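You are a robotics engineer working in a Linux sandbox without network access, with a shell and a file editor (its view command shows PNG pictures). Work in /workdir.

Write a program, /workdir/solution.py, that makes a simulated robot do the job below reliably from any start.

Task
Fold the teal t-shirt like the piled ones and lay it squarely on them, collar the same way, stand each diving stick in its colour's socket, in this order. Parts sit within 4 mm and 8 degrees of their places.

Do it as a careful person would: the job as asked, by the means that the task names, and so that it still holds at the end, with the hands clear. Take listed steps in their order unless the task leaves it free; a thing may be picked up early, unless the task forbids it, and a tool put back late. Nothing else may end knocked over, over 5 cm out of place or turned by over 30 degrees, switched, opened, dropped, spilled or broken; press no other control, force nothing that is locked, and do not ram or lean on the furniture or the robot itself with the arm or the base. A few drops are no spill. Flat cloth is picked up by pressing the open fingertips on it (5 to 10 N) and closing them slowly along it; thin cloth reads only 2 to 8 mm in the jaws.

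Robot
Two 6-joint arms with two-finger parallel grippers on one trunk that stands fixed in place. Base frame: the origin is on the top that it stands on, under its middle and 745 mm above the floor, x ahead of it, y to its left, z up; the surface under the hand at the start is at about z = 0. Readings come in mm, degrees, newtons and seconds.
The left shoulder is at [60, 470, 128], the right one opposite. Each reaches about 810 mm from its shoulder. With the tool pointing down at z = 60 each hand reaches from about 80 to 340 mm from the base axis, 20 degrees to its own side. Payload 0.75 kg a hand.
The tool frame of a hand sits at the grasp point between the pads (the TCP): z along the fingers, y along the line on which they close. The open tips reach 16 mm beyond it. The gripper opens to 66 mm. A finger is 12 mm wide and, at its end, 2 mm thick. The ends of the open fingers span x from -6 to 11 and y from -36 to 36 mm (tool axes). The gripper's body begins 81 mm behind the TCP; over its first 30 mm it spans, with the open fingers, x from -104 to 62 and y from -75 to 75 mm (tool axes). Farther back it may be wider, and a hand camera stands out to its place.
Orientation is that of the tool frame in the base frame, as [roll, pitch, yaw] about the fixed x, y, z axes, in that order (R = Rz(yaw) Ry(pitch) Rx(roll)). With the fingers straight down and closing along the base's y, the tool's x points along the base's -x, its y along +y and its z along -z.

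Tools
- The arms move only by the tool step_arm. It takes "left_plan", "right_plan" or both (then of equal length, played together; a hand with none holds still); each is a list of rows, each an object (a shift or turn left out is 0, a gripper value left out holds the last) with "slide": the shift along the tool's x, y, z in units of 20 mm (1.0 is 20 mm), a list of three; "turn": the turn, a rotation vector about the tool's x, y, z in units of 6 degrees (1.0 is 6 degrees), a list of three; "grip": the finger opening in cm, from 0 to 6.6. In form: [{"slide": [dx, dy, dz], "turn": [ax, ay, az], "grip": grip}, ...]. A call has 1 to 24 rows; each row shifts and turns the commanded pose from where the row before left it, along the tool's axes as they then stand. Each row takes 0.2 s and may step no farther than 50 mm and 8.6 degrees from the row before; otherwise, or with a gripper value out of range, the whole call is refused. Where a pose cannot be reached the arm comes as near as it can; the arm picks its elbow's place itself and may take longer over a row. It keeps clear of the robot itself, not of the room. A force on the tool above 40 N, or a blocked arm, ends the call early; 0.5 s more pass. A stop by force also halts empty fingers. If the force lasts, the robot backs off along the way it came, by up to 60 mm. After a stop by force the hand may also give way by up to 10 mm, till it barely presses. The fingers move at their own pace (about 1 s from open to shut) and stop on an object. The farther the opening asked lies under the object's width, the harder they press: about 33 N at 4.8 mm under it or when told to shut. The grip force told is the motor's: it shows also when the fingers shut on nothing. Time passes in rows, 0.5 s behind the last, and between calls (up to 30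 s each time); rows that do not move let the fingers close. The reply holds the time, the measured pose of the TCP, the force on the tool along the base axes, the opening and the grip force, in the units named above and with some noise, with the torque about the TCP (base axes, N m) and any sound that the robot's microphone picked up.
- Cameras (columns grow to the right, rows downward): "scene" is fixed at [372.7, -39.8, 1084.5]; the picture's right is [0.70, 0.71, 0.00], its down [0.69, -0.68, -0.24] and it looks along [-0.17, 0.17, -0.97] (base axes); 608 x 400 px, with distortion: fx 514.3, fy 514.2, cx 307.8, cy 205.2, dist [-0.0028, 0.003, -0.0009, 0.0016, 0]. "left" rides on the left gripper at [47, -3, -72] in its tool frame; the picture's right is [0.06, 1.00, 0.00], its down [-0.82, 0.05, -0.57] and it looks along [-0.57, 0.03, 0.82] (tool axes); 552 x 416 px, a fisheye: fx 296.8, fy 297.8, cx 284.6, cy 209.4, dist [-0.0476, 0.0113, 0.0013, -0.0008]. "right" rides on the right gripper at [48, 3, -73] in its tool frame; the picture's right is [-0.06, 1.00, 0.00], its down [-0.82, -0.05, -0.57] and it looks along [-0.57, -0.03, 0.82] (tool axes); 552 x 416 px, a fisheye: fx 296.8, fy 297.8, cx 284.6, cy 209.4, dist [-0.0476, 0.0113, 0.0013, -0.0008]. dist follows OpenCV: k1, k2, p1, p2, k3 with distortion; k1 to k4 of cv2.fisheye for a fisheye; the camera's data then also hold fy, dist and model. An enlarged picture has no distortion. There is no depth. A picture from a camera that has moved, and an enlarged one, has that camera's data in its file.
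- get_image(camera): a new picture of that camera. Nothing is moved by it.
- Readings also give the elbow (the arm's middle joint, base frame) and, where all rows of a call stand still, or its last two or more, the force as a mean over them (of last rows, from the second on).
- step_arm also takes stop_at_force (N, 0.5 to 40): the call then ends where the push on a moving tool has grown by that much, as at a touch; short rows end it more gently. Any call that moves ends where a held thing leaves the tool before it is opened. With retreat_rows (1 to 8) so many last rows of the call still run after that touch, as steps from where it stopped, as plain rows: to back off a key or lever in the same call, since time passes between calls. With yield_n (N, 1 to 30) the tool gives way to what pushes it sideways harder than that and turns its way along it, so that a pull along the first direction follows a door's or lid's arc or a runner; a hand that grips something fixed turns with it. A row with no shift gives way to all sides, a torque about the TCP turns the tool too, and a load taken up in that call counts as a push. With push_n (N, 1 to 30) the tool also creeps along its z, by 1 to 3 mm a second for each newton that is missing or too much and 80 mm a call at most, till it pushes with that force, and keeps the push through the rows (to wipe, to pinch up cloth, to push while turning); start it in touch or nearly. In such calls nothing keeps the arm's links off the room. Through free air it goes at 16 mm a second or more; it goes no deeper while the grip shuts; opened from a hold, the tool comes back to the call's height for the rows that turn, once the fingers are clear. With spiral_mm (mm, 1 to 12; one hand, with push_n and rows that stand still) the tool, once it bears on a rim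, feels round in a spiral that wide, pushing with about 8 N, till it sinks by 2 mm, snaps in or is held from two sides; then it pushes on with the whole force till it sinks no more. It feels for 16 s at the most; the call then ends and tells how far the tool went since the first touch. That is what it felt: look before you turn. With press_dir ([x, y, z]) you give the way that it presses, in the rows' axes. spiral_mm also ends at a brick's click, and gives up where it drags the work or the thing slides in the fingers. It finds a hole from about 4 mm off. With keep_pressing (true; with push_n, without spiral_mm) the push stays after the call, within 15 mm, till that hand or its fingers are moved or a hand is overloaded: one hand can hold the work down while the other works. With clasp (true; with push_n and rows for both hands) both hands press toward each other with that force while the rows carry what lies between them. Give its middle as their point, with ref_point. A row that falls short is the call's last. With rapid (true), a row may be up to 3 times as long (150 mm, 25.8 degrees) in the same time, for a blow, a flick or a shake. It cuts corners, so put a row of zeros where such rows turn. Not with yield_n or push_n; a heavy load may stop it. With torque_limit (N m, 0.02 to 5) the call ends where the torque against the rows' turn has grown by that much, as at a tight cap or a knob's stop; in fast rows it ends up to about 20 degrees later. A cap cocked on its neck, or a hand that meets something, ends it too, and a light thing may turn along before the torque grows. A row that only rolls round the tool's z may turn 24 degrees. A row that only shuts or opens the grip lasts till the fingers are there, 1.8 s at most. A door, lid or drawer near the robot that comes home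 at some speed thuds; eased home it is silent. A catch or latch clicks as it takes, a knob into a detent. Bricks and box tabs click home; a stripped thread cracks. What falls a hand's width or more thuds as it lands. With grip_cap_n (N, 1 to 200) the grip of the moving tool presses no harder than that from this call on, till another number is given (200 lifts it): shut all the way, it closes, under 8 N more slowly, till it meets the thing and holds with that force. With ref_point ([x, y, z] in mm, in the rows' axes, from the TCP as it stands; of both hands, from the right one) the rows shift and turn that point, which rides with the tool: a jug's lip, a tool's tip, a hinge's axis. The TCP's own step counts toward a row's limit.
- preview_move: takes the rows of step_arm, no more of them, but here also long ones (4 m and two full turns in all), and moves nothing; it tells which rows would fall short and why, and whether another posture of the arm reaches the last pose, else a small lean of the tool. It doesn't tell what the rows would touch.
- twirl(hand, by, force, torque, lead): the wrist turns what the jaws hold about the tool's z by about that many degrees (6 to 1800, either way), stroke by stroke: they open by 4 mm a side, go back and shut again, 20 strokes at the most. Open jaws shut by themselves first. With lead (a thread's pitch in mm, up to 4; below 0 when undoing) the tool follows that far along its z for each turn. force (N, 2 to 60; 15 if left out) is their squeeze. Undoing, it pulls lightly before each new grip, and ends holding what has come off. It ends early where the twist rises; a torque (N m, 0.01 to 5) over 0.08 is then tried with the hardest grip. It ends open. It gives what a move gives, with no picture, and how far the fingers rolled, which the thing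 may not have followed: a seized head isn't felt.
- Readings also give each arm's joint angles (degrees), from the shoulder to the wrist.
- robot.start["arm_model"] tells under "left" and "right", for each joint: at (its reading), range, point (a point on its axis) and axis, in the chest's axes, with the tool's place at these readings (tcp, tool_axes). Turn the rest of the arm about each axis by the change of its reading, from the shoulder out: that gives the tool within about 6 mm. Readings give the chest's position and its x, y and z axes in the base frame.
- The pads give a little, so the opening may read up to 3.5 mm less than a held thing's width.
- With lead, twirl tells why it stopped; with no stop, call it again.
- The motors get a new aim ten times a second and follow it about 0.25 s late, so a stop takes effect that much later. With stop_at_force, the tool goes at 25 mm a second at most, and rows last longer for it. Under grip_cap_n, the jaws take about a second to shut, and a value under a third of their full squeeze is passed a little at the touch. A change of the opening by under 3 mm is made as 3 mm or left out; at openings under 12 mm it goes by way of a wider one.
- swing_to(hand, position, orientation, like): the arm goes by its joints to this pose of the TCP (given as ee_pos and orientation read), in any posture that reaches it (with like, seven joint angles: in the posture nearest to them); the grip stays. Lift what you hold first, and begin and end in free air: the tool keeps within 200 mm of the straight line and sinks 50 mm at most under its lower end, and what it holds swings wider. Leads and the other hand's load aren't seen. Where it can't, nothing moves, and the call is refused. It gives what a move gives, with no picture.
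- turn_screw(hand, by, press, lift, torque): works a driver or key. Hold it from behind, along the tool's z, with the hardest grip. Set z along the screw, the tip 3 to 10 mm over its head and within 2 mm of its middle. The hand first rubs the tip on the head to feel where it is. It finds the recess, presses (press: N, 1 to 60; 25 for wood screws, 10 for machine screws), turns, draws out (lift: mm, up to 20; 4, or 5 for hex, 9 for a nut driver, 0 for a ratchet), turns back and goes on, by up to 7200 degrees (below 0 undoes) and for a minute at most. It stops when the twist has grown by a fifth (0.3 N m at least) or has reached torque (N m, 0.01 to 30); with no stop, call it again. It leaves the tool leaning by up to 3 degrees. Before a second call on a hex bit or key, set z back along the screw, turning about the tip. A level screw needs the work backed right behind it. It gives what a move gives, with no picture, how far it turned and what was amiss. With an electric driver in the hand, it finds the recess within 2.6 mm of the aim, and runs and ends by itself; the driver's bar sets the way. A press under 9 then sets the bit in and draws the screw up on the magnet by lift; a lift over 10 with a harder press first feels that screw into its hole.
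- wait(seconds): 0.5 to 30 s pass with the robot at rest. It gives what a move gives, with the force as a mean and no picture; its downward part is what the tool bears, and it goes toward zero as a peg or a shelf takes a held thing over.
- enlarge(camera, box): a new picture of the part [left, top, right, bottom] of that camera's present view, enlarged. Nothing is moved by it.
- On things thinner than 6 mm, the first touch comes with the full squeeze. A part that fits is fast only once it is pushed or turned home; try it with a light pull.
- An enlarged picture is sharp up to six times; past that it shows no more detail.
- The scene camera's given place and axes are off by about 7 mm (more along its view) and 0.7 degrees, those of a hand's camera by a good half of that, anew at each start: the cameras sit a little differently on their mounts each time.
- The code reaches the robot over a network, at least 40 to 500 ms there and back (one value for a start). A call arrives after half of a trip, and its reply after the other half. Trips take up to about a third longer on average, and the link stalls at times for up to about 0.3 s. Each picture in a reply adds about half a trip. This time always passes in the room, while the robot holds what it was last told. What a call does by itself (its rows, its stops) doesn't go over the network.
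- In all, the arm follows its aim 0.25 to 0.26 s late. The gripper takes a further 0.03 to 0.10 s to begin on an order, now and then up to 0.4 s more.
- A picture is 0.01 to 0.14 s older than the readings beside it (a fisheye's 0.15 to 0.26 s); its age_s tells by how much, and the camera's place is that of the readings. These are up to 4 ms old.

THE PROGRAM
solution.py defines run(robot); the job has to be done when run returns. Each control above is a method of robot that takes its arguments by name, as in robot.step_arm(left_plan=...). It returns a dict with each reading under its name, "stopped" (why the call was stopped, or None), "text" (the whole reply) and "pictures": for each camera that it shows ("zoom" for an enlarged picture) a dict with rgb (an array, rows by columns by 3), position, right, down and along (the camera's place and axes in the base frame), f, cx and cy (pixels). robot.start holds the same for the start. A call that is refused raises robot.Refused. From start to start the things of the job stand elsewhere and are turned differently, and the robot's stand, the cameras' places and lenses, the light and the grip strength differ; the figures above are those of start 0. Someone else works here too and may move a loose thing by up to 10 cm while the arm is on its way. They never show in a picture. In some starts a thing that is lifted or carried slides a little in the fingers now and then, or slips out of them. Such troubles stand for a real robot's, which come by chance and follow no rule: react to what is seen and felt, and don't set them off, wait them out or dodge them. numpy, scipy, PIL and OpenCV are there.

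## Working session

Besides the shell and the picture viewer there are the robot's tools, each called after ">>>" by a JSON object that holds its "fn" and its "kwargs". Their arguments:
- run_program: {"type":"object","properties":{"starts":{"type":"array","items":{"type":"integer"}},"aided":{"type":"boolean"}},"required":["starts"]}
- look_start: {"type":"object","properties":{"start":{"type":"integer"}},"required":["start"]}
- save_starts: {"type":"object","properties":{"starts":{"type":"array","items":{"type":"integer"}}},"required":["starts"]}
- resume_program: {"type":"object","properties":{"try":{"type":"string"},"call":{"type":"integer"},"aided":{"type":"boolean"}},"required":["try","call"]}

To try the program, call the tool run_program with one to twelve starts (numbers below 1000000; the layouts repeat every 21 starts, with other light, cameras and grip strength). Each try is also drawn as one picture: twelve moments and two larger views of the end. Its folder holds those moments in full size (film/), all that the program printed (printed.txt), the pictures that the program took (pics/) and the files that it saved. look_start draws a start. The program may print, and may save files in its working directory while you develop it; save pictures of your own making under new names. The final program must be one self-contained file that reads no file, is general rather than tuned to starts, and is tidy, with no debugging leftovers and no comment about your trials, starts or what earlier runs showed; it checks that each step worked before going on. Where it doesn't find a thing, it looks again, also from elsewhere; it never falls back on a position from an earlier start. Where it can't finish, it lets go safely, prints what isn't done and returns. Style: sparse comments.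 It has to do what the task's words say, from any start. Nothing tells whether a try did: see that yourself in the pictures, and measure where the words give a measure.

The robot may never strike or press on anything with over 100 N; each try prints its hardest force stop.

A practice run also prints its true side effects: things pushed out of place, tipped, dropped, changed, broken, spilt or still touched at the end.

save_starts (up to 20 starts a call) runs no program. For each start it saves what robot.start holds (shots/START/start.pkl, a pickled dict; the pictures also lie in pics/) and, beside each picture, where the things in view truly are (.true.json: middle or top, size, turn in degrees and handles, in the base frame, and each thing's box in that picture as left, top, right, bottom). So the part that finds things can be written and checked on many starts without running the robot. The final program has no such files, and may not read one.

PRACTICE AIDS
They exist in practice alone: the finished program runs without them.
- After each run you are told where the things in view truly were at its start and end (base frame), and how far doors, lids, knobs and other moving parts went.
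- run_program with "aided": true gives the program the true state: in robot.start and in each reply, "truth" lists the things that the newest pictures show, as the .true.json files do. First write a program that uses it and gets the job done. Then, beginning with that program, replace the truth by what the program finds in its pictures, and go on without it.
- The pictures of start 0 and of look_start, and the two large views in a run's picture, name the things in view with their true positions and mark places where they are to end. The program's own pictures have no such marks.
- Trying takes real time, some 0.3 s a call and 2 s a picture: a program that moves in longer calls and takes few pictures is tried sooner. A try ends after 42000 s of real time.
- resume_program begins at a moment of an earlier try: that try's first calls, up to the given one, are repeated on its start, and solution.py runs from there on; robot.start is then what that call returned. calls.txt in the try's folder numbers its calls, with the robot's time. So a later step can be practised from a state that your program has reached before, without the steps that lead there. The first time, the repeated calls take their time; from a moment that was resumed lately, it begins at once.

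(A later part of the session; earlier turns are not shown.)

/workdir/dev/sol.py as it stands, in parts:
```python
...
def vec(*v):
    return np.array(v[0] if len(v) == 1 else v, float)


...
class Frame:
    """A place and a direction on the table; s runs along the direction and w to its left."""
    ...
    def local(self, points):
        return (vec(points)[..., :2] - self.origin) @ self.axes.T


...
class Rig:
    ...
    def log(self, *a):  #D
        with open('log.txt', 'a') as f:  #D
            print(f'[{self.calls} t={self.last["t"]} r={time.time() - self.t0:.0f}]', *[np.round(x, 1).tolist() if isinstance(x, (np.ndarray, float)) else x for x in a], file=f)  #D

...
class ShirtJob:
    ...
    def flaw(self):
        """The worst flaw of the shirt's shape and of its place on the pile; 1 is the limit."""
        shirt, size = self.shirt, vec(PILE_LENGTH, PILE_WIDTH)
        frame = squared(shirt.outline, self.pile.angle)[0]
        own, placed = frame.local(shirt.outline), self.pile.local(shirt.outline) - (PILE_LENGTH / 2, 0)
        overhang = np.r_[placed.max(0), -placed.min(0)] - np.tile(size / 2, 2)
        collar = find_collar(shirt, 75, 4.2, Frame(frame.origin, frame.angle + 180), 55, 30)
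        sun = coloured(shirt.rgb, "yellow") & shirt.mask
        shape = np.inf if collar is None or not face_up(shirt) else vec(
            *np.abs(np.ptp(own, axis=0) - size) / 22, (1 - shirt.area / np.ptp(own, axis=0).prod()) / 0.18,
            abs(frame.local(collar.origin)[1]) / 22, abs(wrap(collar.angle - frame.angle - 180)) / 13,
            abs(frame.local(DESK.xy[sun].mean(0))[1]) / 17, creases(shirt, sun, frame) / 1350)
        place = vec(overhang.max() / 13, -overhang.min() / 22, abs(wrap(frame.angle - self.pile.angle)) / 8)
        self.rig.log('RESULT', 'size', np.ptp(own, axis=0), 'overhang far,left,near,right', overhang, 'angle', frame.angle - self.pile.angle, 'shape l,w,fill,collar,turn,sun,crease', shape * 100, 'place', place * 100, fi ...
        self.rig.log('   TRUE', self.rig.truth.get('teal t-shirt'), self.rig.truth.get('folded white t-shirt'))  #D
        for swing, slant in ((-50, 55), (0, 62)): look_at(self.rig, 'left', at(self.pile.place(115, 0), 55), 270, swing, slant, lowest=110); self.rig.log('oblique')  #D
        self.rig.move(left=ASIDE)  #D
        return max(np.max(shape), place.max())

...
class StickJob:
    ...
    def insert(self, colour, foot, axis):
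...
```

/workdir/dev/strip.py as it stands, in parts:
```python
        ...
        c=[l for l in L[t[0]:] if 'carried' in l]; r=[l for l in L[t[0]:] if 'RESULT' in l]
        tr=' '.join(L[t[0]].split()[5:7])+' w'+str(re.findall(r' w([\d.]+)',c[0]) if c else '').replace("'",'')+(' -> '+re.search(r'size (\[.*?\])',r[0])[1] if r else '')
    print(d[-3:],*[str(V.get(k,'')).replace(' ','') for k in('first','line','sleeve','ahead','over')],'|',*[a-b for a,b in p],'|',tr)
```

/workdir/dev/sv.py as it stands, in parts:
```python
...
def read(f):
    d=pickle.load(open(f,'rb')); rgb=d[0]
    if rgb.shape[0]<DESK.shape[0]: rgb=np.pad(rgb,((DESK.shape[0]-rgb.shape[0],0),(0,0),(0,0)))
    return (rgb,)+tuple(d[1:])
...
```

```bash
cd /workdir/runs; for k in 211 212 213 214 217 219 220 221 222 224 227 230; do echo "== $k L$((k%21))"; grep -E '\] (ATTEMPT|DRAW OUT|DIAGONAL|SWAP|HEM|FETCH|UPSET|NEARER|HALF|TRANSFER|RESULT|TROUBLE|END)' 024_start$k/log.txt | awk '{r=$3; sub(/r=/,"",r); sub(/\]/,"",r); t=$4; if(t=="UPSET") t="UPSET("$6"_"$7"_"$8"_"$9")"; if (t=="ATTEMPT"||t=="RESULT"||t=="END"||t=="TROUBLE") t=t"@"r; printf "%s ", t}' | cut -c1-520; echo; grep RESULT 024_start$k/log.txt | cut -d']' -f2- | sed 's/shape l,w,fill,collar,turn,sun,crease//; s/overhang far,left,near,right/ov/' | cut -c1-200; done
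```

```text
== 211 L1
ATTEMPT@295 DRAW DIAGONAL HEM HALF TRANSFER RESULT@6306 ATTEMPT@6328 DRAW DIAGONAL SWAP DIAGONAL HEM HALF TRANSFER RESULT@10285 TROUBLE@10308 END@11006 

 RESULT size [234.3, 187.9] ov [12.0, -4.6, 2.7, 9.0] angle 6.0  [23.9, 5.1, 104.1, 68.4, 75.5, 100.8, 163.9] place [92.6, 21.1, 75.0] 2.881134
 RESULT size [227.4, 260.3] ov [8.4, 73.8, 1.0, 5.5] angle 10.0  [7.2, 323.9, 127.2, 212.0, 86.9, 357.2, 159.7] place [568.0, -4.5, 125.0] 3.635968
== 212 L2
ATTEMPT@302 DRAW DIAGONAL FETCH HEM NEARER NEARER NEARER HALF NEARER TRANSFER RESULT@7910 TROUBLE@7934 END@8629 

 RESULT size [233.5, 218.3] ov [22.6, 26.6, -8.3, 13.6] angle -11.5  inf place [204.3, 37.5, 143.8] 4.4359894
== 213 L3
ATTEMPT@310 DRAW DIAGONAL HEM UPSET(shirt's_end_is_not) UPSET(shirt's_end_is_not) UPSET(shirt's_end_is_not) UPSET(folding_came_undone_) ATTEMPT@4860 DRAW DIAGONAL DRAW DIAGONAL HEM UPSET(shirt_slipped_out_of) HEM HALF TRANSFER RESULT@10399 TROUBLE@10427 TROUBLE@18182 END@18190 

 RESULT size [234.5, 237.3] ov [10.1, 29.5, 5.3, 21.4] angle 17.0  [25.0, 219.7, 119.8, 49.6, 10.4, 99.3, 221.3] place [226.8, -23.9, 212.5] 3.3245358
== 214 L4
ATTEMPT@296 DRAW DIAGONAL HEM HALF TRANSFER RESULT@6253 ATTEMPT@6278 DRAW DIAGONAL SWAP DIAGONAL HEM HALF TRANSFER RESULT@10346 TROUBLE@10369 END@11030 

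 RESULT size [242.4, 247.2] ov [14.3, 26.1, -3.5, 30.4] angle -6.5  [61.0, 264.6, 106.9, 8.8, 1.4, 97.6, 120.6] place [233.5, 16.0, 81.2] 2.8951073
 RESULT size [227.7, 226.4] ov [5.0, 37.2, -7.2, 10.7] angle 10.0  [6.0, 170.1, 113.7, 32.2, 2.7, 250.5, 147.9] place [285.9, 32.7, 125.0] 4.129601
== 217 L7
ATTEMPT@315 DRAW DIAGONAL HEM HALF TRANSFER RESULT@6736 ATTEMPT@6759 DRAW DIAGONAL DRAW DIAGONAL DRAW DIAGONAL TROUBLE@9242 END@9940 

 RESULT size [239.3, 226.7] ov [6.7, 8.1, -0.1, 28.8] angle -2.0  [46.8, 171.5, 110.2, 29.8, 116.3, 135.6, 160.6] place [221.5, 0.6, 25.0] 2.3208447
== 219 L9
ATTEMPT@328 DRAW DIAGONAL HEM NEARER HALF NEARER TRANSFER RESULT@8187 TROUBLE@8211 END@8982 

 RESULT size [219.6, 215.2] ov [8.1, 29.0, -20.0, -2.8] angle 5.5  inf place [222.8, 90.8, 68.8] 2.8572085
== 220 L10
ATTEMPT@268 DRAW DIAGONAL FETCH HEM NEARER NEARER HALF NEARER TRANSFER RESULT@7890 TROUBLE@7912 END@8557 

 RESULT size [234.3, 226.8] ov [21.5, 66.1, 3.9, -17.4] angle -11.0  [24.2, 171.7, 115.6, 192.2, 31.6, 140.0, 96.9] place [508.4, 78.9, 137.5] 4.0988708
== 221 L11
ATTEMPT@280 DRAW DIAGONAL HEM HALF TRANSFER RESULT@5837 ATTEMPT@5860 DRAW DIAGONAL SWAP DIAGONAL HEM HEM HEM HALF TRANSFER RESULT@10566 TROUBLE@10586 END@11387 

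 RESULT size [223.6, 175.6] ov [12.3, -3.1, -11.5, 1.8] angle 6.5  [24.6, 61.1, 67.6, 25.2, 51.5, 40.0, 32.3] place [94.3, 52.1, 81.2] 1.8294626
 RESULT size [218.2, 183.2] ov [0.8, -6.9, -11.2, 0.2] angle -1.0  inf place [5.9, 51.0, 12.5] 4.4682918
== 222 L12
ATTEMPT@299 DRAW DIAGONAL FETCH HEM NEARER NEARER HALF TRANSFER RESULT@8003 TROUBLE@8024 END@8796 

 RESULT size [224.5, 237.9] ov [2.2, 20.2, 2.5, 36.4] angle 8.5  [20.6, 222.2, 79.9, 212.6, 89.2, 167.8, 253.6] place [279.8, -10.0, 106.2] 3.6043
== 224 L14
ATTEMPT@285 DRAW DIAGONAL HEM HALF TRANSFER RESULT@6731 ATTEMPT@6753 DRAW DIAGONAL DRAW DIAGONAL DRAW DIAGONAL TROUBLE@9414 END@10104 

 RESULT size [236.0, 244.5] ov [11.7, 23.7, 6.4, 35.0] angle 19.0  [32.0, 252.3, 140.9, 246.3, 50.5, 281.1, 130.7] place [269.3, -29.0, 237.5] 3.0924664
== 227 L17
ATTEMPT@319 DRAW DIAGONAL HEM HALF TRANSFER RESULT@6497 ATTEMPT@6514 DRAW DIAGONAL SWAP DIAGONAL HEM HALF TRANSFER RESULT@10407 TROUBLE@10426 END@11210 

 RESULT size [236.0, 191.1] ov [19.4, -5.6, -0.7, 13.7] angle 5.5  [32.0, 9.3, 69.9, 60.4, 59.0, 40.4, 65.2] place [149.2, 25.3, 68.8] 2.9058795
 RESULT size [224.8, 196.4] ov [10.0, 6.2, -14.3, 1.3] angle 0.5  [19.2, 33.4, 84.4, 54.0, 25.4, 52.2, 143.1] place [76.8, 65.0, 6.2] 1.9625527
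== 230 L20
ATTEMPT@301 DRAW DIAGONAL HEM HALF TRANSFER RESULT@6158 ATTEMPT@6175 DRAW UPSET(shirt_slipped_out_of) DRAW DIAGONAL DRAW DIAGONAL SWAP DIAGONAL HEM TROUBLE@9325 END@10142 

 RESULT size [219.4, 210.9] ov [20.2, 0.2, -9.9, 19.4] angle 13.0  [43.6, 99.5, 82.1, 32.3, 8.2, 12.7, 54.2] place [155.1, 45.1, 162.5] 2.3114655
```

```bash
cd /workdir/dev; cat top.py stage2.py | cut -c1-200; python top.py /tmp/o.png 024
```

```text
"""top.py OUT RUN[:starts].. : every judged result in the pile's frame, with measures"""
import sys,glob,re,pickle,ast; sys.path.insert(0,'/workdir/dev')
from sol import *
def results(run):
    for d in sorted(glob.glob(f'/workdir/runs/{run}_start*')):
        L=open(d+'/log.txt').read().splitlines(); n=0
        for l in L:
            m=re.search(r'\] pile (\[.*?\]) (\S+) (\S+)',l)
            if m: c,a,ln=vec(ast.literal_eval(m[1])),float(m[2]),float(m[3]); pile=Frame(c+bearing(a)*(ln/2+5-PILE_LENGTH),a)
            if '] survey' in l: f=f'{d}/s{int(l[1:].split()[0]):03d}.pkl'
            if '] RESULT' in l:
                rgb,o,t,z=pickle.load(open(f,'rb')); n+=1
                yield d.split('start')[-1]+'abcdefgh'[n-1],pile,Blob(o,rgb.astype(np.float32),np.ones(DESK.shape,bool)),t
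def picture(pile,b,text):
    g=np.stack(np.meshgrid(np.arange(-35,265,1.),np.arange(-150,150,1.),indexing='ij'),-1)
    px=((pile.origin+g@pile.axes-DESK.low)/2).astype(np.float32)
    im=cv2.remap(b.rgb,px[...,::-1].copy(),None,cv2.INTER_CUBIC).clip(0,255).astype(np.uint8)[...,::-1].copy()
    cv2.rectangle(im,(150-94,35),(150+94,35+229),(0,0,255),1)
    for i,s in enumerate(text): cv2.putText(im,s,(2,13+i*270//max(1,len(text)-1)),0,0.5,(0,0,255) if i==0 else (0,0,0),2 if i==0 else 1)
    return im
if __name__=='__main__':
    ims=[]
    for run in sys.argv[2:]:
        for k,pile,b,t in results(run): ims.append(picture(pile,b,[k]))
    ims+=[ims[0]*0]*(-len(ims)%6)
    cv2.imwrite(sys.argv[1],np.vstack([np.hstack(ims[i:i+6]) for i in range(0,len(ims),6)]))
"""stage2.py OUT RUN k:attempt.. : flat, sides, sleeves, half, (result) in the body frame"""
import sys,re,ast; sys.path.insert(0,'/workdir/dev')
from sv import *
def cycles(run,k):
    d=f'/workdir/runs/{run}_start{k}'; L=open(d+'/log.txt').read().split('\n'); f=None; c=None
    for i,l in enumerate(L):
        if '] survey' in l and '] pile' not in L[i+1]: f=f'{d}/s{int(l[1:].split()[0]):03d}.pkl'
        m=re.search(r'\]   body (\[.*?\]) (\S+)',l)
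        if m: c={'body':Frame(ast.literal_eval(m[1]),float(m[2])),'flat':f}
        if c is None: continue
        for tag,key in ((']   sleeves','sides'),('] HALF','sleeves'),('] TRANSFER','half')):
            if tag in l and key not in c: c[key]=f
        if '] RESULT' in l: c['result']=f; yield c; c=None
def pic(f,body,s0,s1,w):
    rgb,o,t,z=read(f)[:4]; g=np.stack(np.meshgrid(np.arange(s0,s1,1.5),np.arange(-w,w,1.5),indexing='ij'),-1)
    px=((body.origin+g@body.axes-DESK.low)/2).astype(np.float32)
    im=(cv2.remap(rgb,px[...,::-1].copy(),None,cv2.INTER_CUBIC)[...,::-1]*1.5).clip(0,255).astype(np.uint8).copy()
    if t:
        for q,col in zip(t['own_corners'],[(255,0,0),(255,255,255),(0,255,0),(0,255,255)]):
            s,ww=body.local(q); cv2.circle(im,(int((ww+w)/1.5),int((s-s0)/1.5)),4,col,1)
    return im
if __name__=='__main__':
    rows=[]
    for k in sys.argv[3:]:
        for n,c in enumerate(cycles(sys.argv[2],k)):
            im=np.hstack([pic(c[key],c['body'],-20,455,w) for key,w in (('flat',240),('sides',210),('sleeves',135),('half',135))])
            cv2.putText(im,f'{k}-{n}',(2,16),0,.6,(0,0,255),2); rows.append(im)
    rows+=[rows[0]*0]*(len(rows)%2)
    cv2.imwrite(sys.argv[1],np.vstack([np.hstack(rows[i:i+2]) for i in range(0,len(rows),2)]))
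```

View /tmp/o.png

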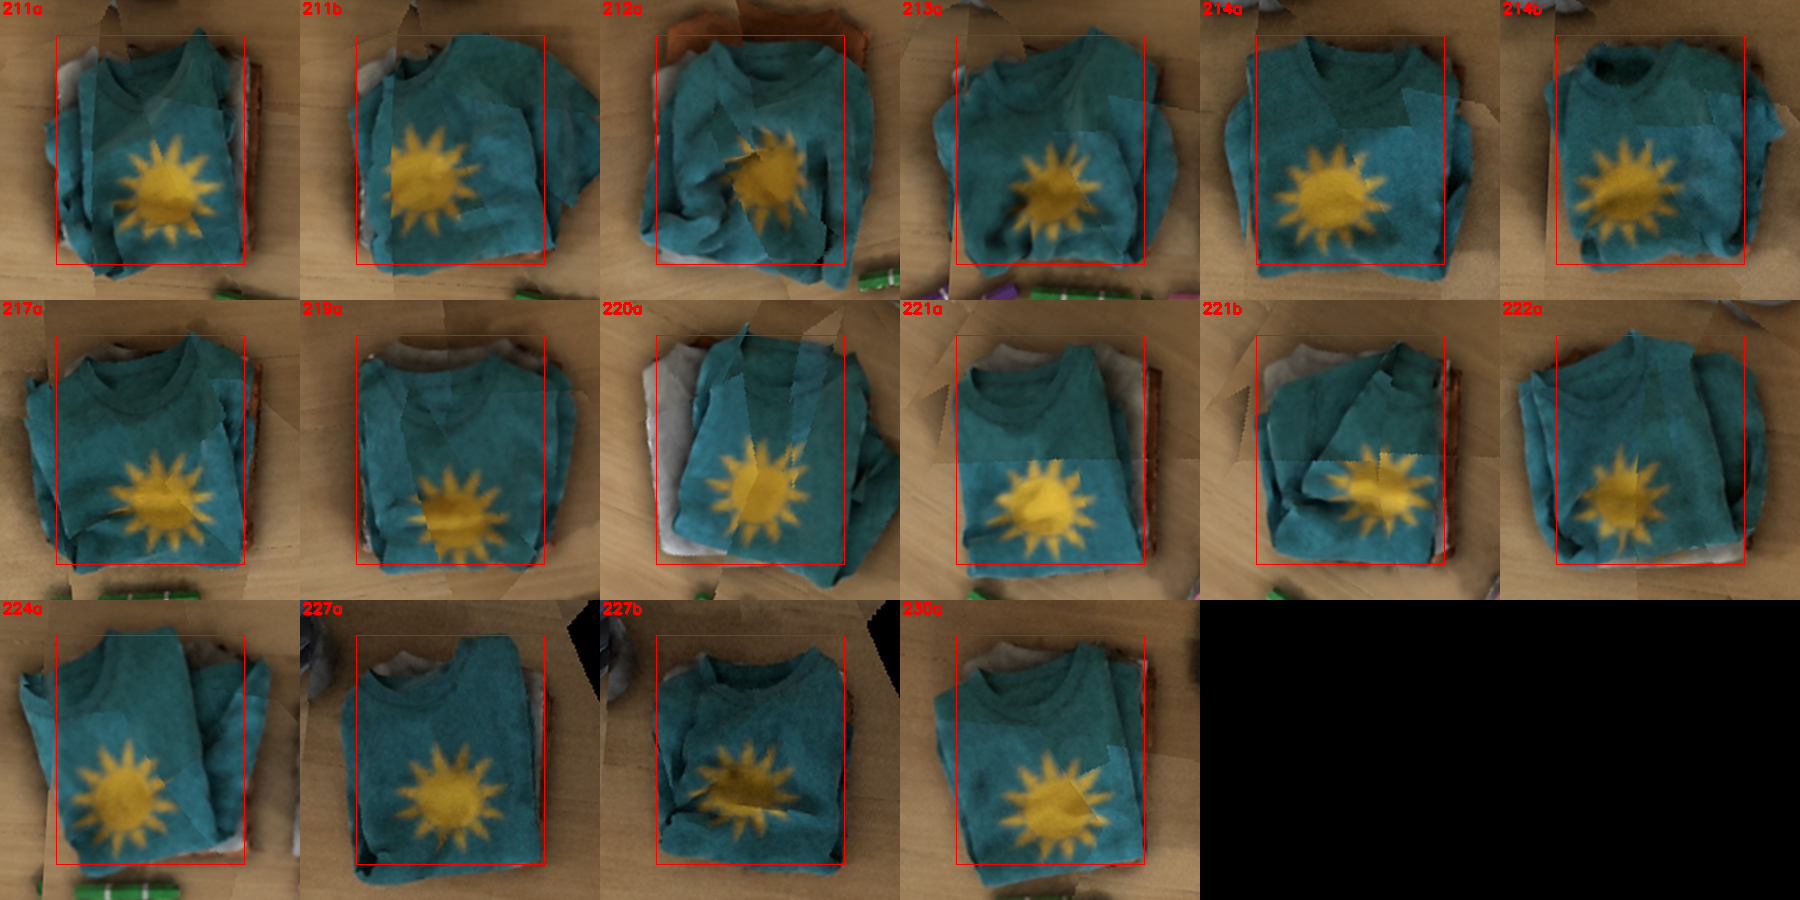

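```bash
cd /workdir/dev; python stage2.py /tmp/o.png 024 211 214 217 221 224 227 230 213; python stage2.py /tmp/o2.png 024 212 219 220 222; grep -h "TRANSFER" ../runs/024_start*/log.txt | cut -c1-120
```

```text
[155 t=268.7 r=5131] TRANSFER size 218.5 169.4 angle -8.0
[321 t=568.3 r=9497] TRANSFER size 209.8 224.1 angle 3.1
[208 t=380.1 r=6365] TRANSFER size 213.7 217.9 angle -3.0
[335 t=596.6 r=9615] TRANSFER size 213.5 180.2 angle -0.2
[159 t=276.2 r=5289] TRANSFER size 226.3 191.0 angle 1.7
[329 t=579.6 r=9557] TRANSFER size 210.3 188.6 angle 0.9
[160 t=290.1 r=5665] TRANSFER size 211.9 178.1 angle -5.1
[184 t=380.6 r=6890] TRANSFER size 208.7 175.7 angle 2.9
[210 t=344.4 r=6822] TRANSFER size 245.1 217.1 angle -8.2
[159 t=257.0 r=4854] TRANSFER size 212.0 177.6 angle -0.1
[373 t=629.1 r=9908] TRANSFER size 210.4 166.0 angle -7.0
[201 t=348.8 r=7122] TRANSFER size 206.9 219.5 angle -1.9
[164 t=281.4 r=5694] TRANSFER size 208.6 160.5 angle -3.9
[164 t=284.5 r=5432] TRANSFER size 216.8 189.4 angle 4.0
[322 t=581.4 r=9491] TRANSFER size 218.9 191.0 angle -2.3
[157 t=270.1 r=5117] TRANSFER size 216.6 179.1 angle 3.1
```

View /tmp/o.png

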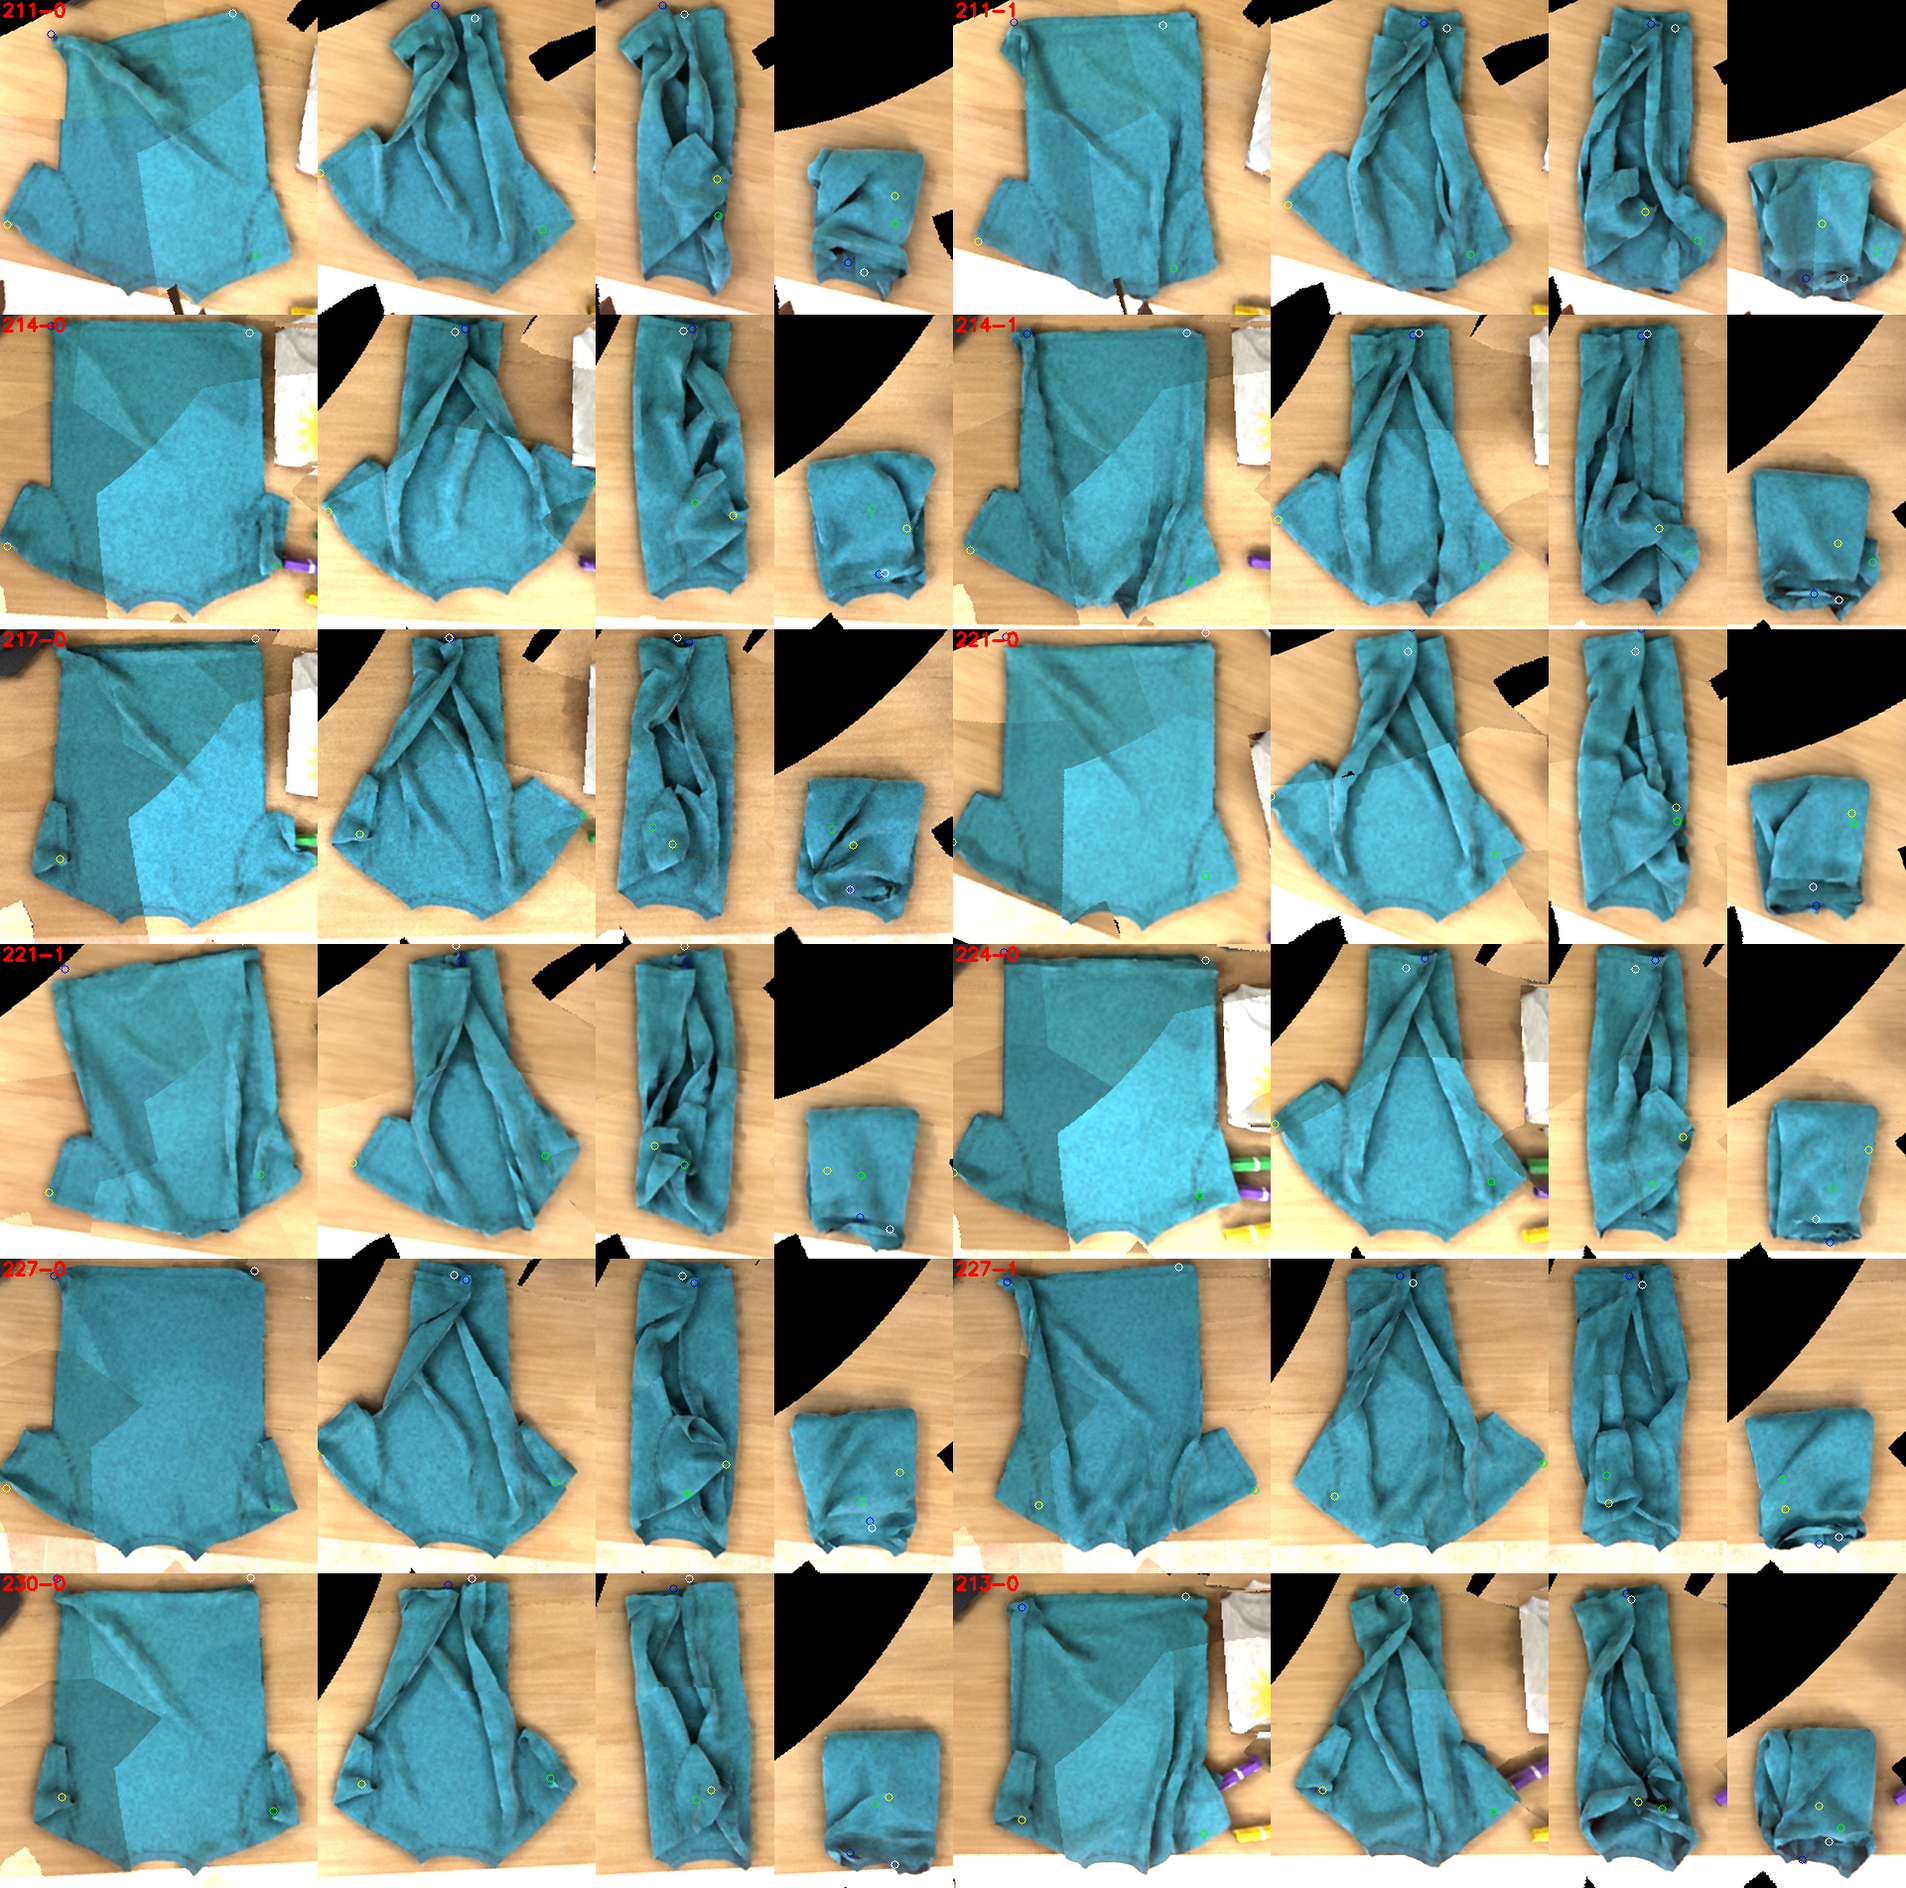

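View /tmp/o2.png

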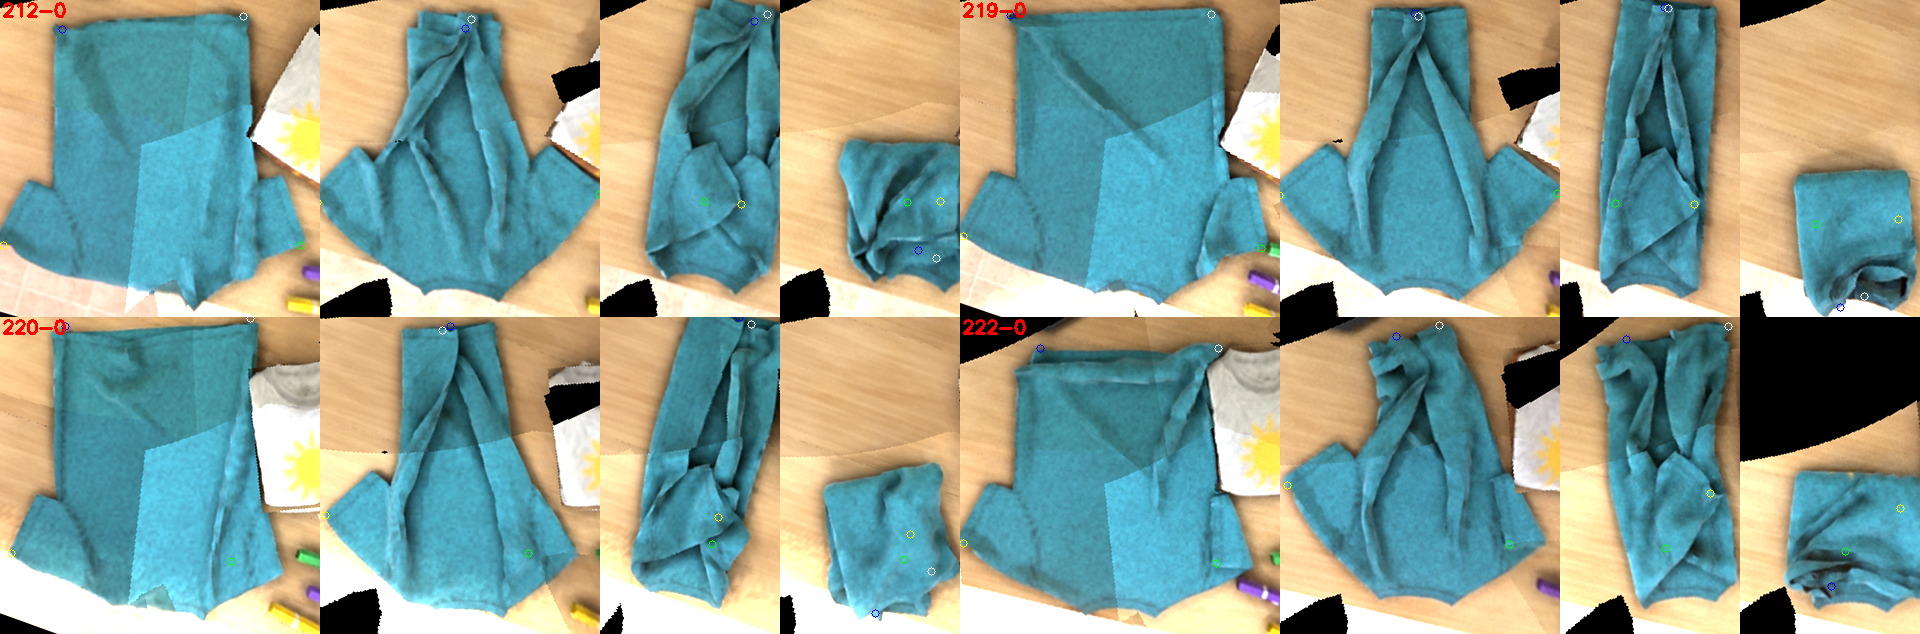

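```bash
cd /workdir; ls dev/ | tr '\n' ' '
```

```text
__pycache__ build.py calan.py calan2.py calan3.py colan.py colan2.py d1.py e23.py ed.py exp009.py fake.py fake2.py fake3.py heap.py lib.py m0.png m1.png m2.png m3.png mont.py obl.py p1.py pinches.py res.py seq.py sol.py solution_012.py src src_012 src_013 src_015 src_016 src_018 src_021 src_022 src_023 src_024 stage.py stage2.py stk.py strip.py sv.py t.png t1.png t2.png t_att.py t_cal.py t_chk.py t_chk2.py t_col.py t_col2.py t_fetch.py t_flat.py t_foot.py t_hand.py t_hem.py t_judge.py t_lane.py t_per.py t_pile.py t_pile2.py t_plan.py t_scoop.py t_seat.py t_stick.py t_sun.py t_tail.py t_tail2.py t_tpl.py t_tpl2.py t_tpl3.py t_x.py tile.py top.py tv.py vt.py x_cloth.py x_fake.py x_grip.py x_par.py x_probe.py x_sticks.py 
```

```bash
cd /workdir/dev; cat > t_tr.py <<'E'
import sys,glob,re,ast; sys.path.insert(0,'/workdir/dev')
from sol import *
def L_(s): return [ast.literal_eval(x) for x in re.findall(r'\[-?[\d.]+(?:, -?[\d.]+)+\]',s)]
for run in sys.argv[1:]:
  for d in sorted(glob.glob(f'/workdir/runs/{run}_start*')):
    L=open(d+'/log.txt').read().splitlines(); cur=None; var=''
    for l in L:
        m=re.search(r'\] pile (\[.*?\]) (\S+) (\S+)',l)
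        if m: pile=Frame(ast.literal_eval(m[1]),float(m[2]))
        if '] ATTEMPT' in l: var=' '.join(re.findall(r': (-?\d+)',l)); first=True
        if '] TRANSFER' in l and first: cur={'size':l.split('size')[1].split()[:2],'w':[]}; first=False
        if cur is None: continue
        if ']   grips' in l: cur['g']=L_(l); cur['c']=np.argmin(cur['g'][-1])
        if '] carried' in l: cur['w'].append(re.findall(r' w([\d.]+)',l))
        if '] UPSET' in l: cur=None
        if '] RESULT' in l: cur['res']=L_(l)[:2]
        if 'TRUE' in l and 'res' in cur:
            t=ast.literal_eval(l[l.index('{'):l.index('}')+1]); w=ast.literal_eval(l[l.index('}')+2:]); P=Frame(w['centre'],pile.angle)
            c=P.local(vec(t['own_corners'])).round().astype(int)
            print(d[14:].replace('_start','/'),var,'| table',*cur['size'],'| w',np.round(cur['g'][1]).astype(int).tolist(),cur['c'],cur['w'][0],'| res',np.round(cur['res'][0]).astype(int).tolist(),np.round(cur['res'][1]).astype(int).tolist(),'hem',c[:2].tolist(),[int(q[2]) for q in t['own_corners'][:2]],'neck',P.local(t['neck']).round().astype(int).tolist()); cur=None
E
python t_tr.py 023 024 2>&1 | cut -c1-220
```

```text
023/189 62 68 -35 50 35 0 66 | table 218.2 173.9 | w [60, -62] 0 ['7.6', '6.7'] | res [238, 205] [10, 12, -3, 13] hem [[-62, -75], [-31, 53]] [52, 45] neck [-94, -3]
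023/189 68 68 -20 50 35 0 66 | table 213.5 160.8 | w [58, -56] 0 ['6.7', '7.1'] | res [234, 174] [10, -17, 4, 8] hem [[-60, -98], [-72, 21]] [51, 47] neck [-96, -17]
023/191 68 74 -20 50 35 0 66 | table 215.8 191.0 | w [62, -64] 0 ['3.0', '7.6'] | res [242, 251] [7, 45, 22, 11] hem [[-53, -87], [-80, 108]] [48, 12] neck [-101, -63]
023/194 68 74 -35 50 35 0 66 | table 216.0 169.8 | w [61, -57] 0 ['6.5', '8.6'] | res [221, 169] [17, -6, -7, 11] hem [[-41, -69], [-77, -1]] [55, 50] neck [-87, -17]
023/198 62 80 0 50 35 0 66 | table 220.4 212.1 | w [59, -65] 0 ['5.2', '5.6'] | res [235, 244] [-4, 42, 16, 13] hem [[-85, -87], [-50, 125]] [43, 25] neck [-122, -7]
023/202 68 74 -35 50 35 0 66 | table 215.4 182.6 | w [61, -64] 0 ['7.2', '7.4'] | res [229, 212] [11, 12, -12, 14] hem [[-68, -79], [-65, 71]] [53, 46] neck [-84, 2]
023/202 62 74 -20 50 35 0 66 | table 218.5 172.4 | w [59, -60] 0 ['7.2', '7.7'] | res [236, 189] [4, -7, 4, 7] hem [[-52, -47], [-55, 49]] [50, 53] neck [-104, -6]
023/204 68 68 -20 50 35 0 66 | table 231.0 169.8 | w [56, -56] 0 ['8.4', '7.2'] | res [253, 194] [24, -9, 3, 19] hem [[140, 36], [-76, 53]] [2, 45] neck [-98, -22]
023/204 62 80 -35 50 35 0 66 | table 228.5 180.4 | w [60, -55] 0 ['8.4', '6.5'] | res [247, 211] [15, 4, 8, 12] hem [[-28, -76], [-41, 24]] [43, 43] neck [-111, 6]
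023/205 62 68 -35 50 35 0 66 | table 209.6 163.3 | w [61, -56] 0 ['6.2', '9.0'] | res [232, 187] [8, -11, 0, 11] hem [[-32, -138], [-94, 39]] [2, 47] neck [-93, -34]
023/208 68 80 -20 50 35 0 66 | table 216.0 194.5 | w [63, -69] 0 ['7.2', '7.5'] | res [222, 196] [2, 0, -3, 10] hem [[-66, -89], [-75, 31]] [43, 52] neck [-95, -18]
023/208 68 74 -20 50 35 0 66 | table 218.1 215.3 | w [63, -61] 0 ['7.0', '9.0'] | res [234, 262] [0, 60, 3, 12] hem [[-63, -48], [-19, 112]] [50, 24] neck [-106, -15]
024/211  | table 218.5 169.4 | w [64, -51] 0 ['7.0', '7.7'] | res [234, 188] [12, -5, 3, 9] hem [[-47, -70], [-55, 32]] [45, 47] neck [-94, 4]
024/211  | table 209.8 224.1 | w [61, -62] 0 ['7.7', '6.2'] | res [227, 260] [8, 74, 1, 6] hem [[-58, -26], [-56, 97]] [56, 38] neck [-100, 3]
024/212  | table 213.7 217.9 | w [60, -66] 0 ['6.8', '4.2'] | res [234, 218] [23, 27, -8, 14] hem [[-67, -60], [4, 109]] [51, 44] neck [-113, 22]
024/213  | table 213.5 180.2 | w [63, -60] 0 ['6.3', '7.0'] | res [234, 237] [10, 30, 5, 21] hem [[-81, -65], [-51, 93]] [46, 45] neck [-99, -3]
024/214  | table 226.3 191.0 | w [62, -62] 0 ['6.8', '7.0'] | res [242, 247] [14, 26, -4, 30] hem [[-64, -84], [-31, 97]] [46, 30] neck [-97, 6]
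024/214  | table 210.3 188.6 | w [64, -62] 0 ['6.8', '5.1'] | res [228, 226] [5, 37, -7, 11] hem [[-73, -35], [-55, 105]] [43, 26] neck [-100, 5]
024/217  | table 211.9 178.1 | w [65, -59] 0 ['6.6', '7.3'] | res [239, 227] [7, 8, 0, 29] hem [[-61, -119], [-69, 51]] [25, 46] neck [-92, -11]
024/219  | table 208.7 175.7 | w [60, -64] 0 ['10.3', '8.2'] | res [220, 215] [8, 29, -20, -3] hem [[-87, -86], [-82, 102]] [58, 37] neck [-77, -14]
024/220  | table 245.1 217.1 | w [63, -55] 0 ['7.6', '7.6'] | res [234, 227] [22, 66, 4, -17] hem [[-90, 49], [-8, 146]] [44, 8] neck [-113, 60]
024/221  | table 212.0 177.6 | w [64, -62] 0 ['7.0', '8.4'] | res [224, 176] [12, -3, -12, 2] hem [[-66, -53], [-53, 1]] [54, 59] neck [-80, -25]
024/221  | table 210.4 166.0 | w [61, -54] 0 ['7.4', '7.4'] | res [218, 183] [1, -7, -11, 0] hem [[-41, -37], [-62, 62]] [47, 43] neck [-82, 75]
024/222  | table 206.9 219.5 | w [53, -66] 0 ['6.6', '7.5'] | res [224, 238] [2, 20, 2, 36] hem [[-85, -95], [-99, 90]] [40, 15] neck [-104, -59]
024/224  | table 208.6 160.5 | w [58, -55] 0 ['3.8', '7.3'] | res [236, 244] [12, 24, 6, 35] hem [[-85, -69], [-83, 113]] [46, 39] neck [-88, -85]
024/227  | table 216.8 189.4 | w [67, -68] 0 ['6.8', '7.5'] | res [236, 191] [19, -6, -1, 14] hem [[-35, -75], [-70, 35]] [60, 51] neck [-80, -29]
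024/227  | table 218.9 191.0 | w [68, -61] 0 ['7.8', '6.8'] | res [225, 196] [10, 6, -14, 1] hem [[-65, -62], [-39, 79]] [43, 44] neck [-89, 7]
024/230  | table 216.6 179.1 | w [63, -60] 0 ['7.2', '6.8'] | res [219, 211] [20, 0, -10, 19] hem [[-57, -98], [-88, 49]] [47, 50] neck [-81, -17]
```

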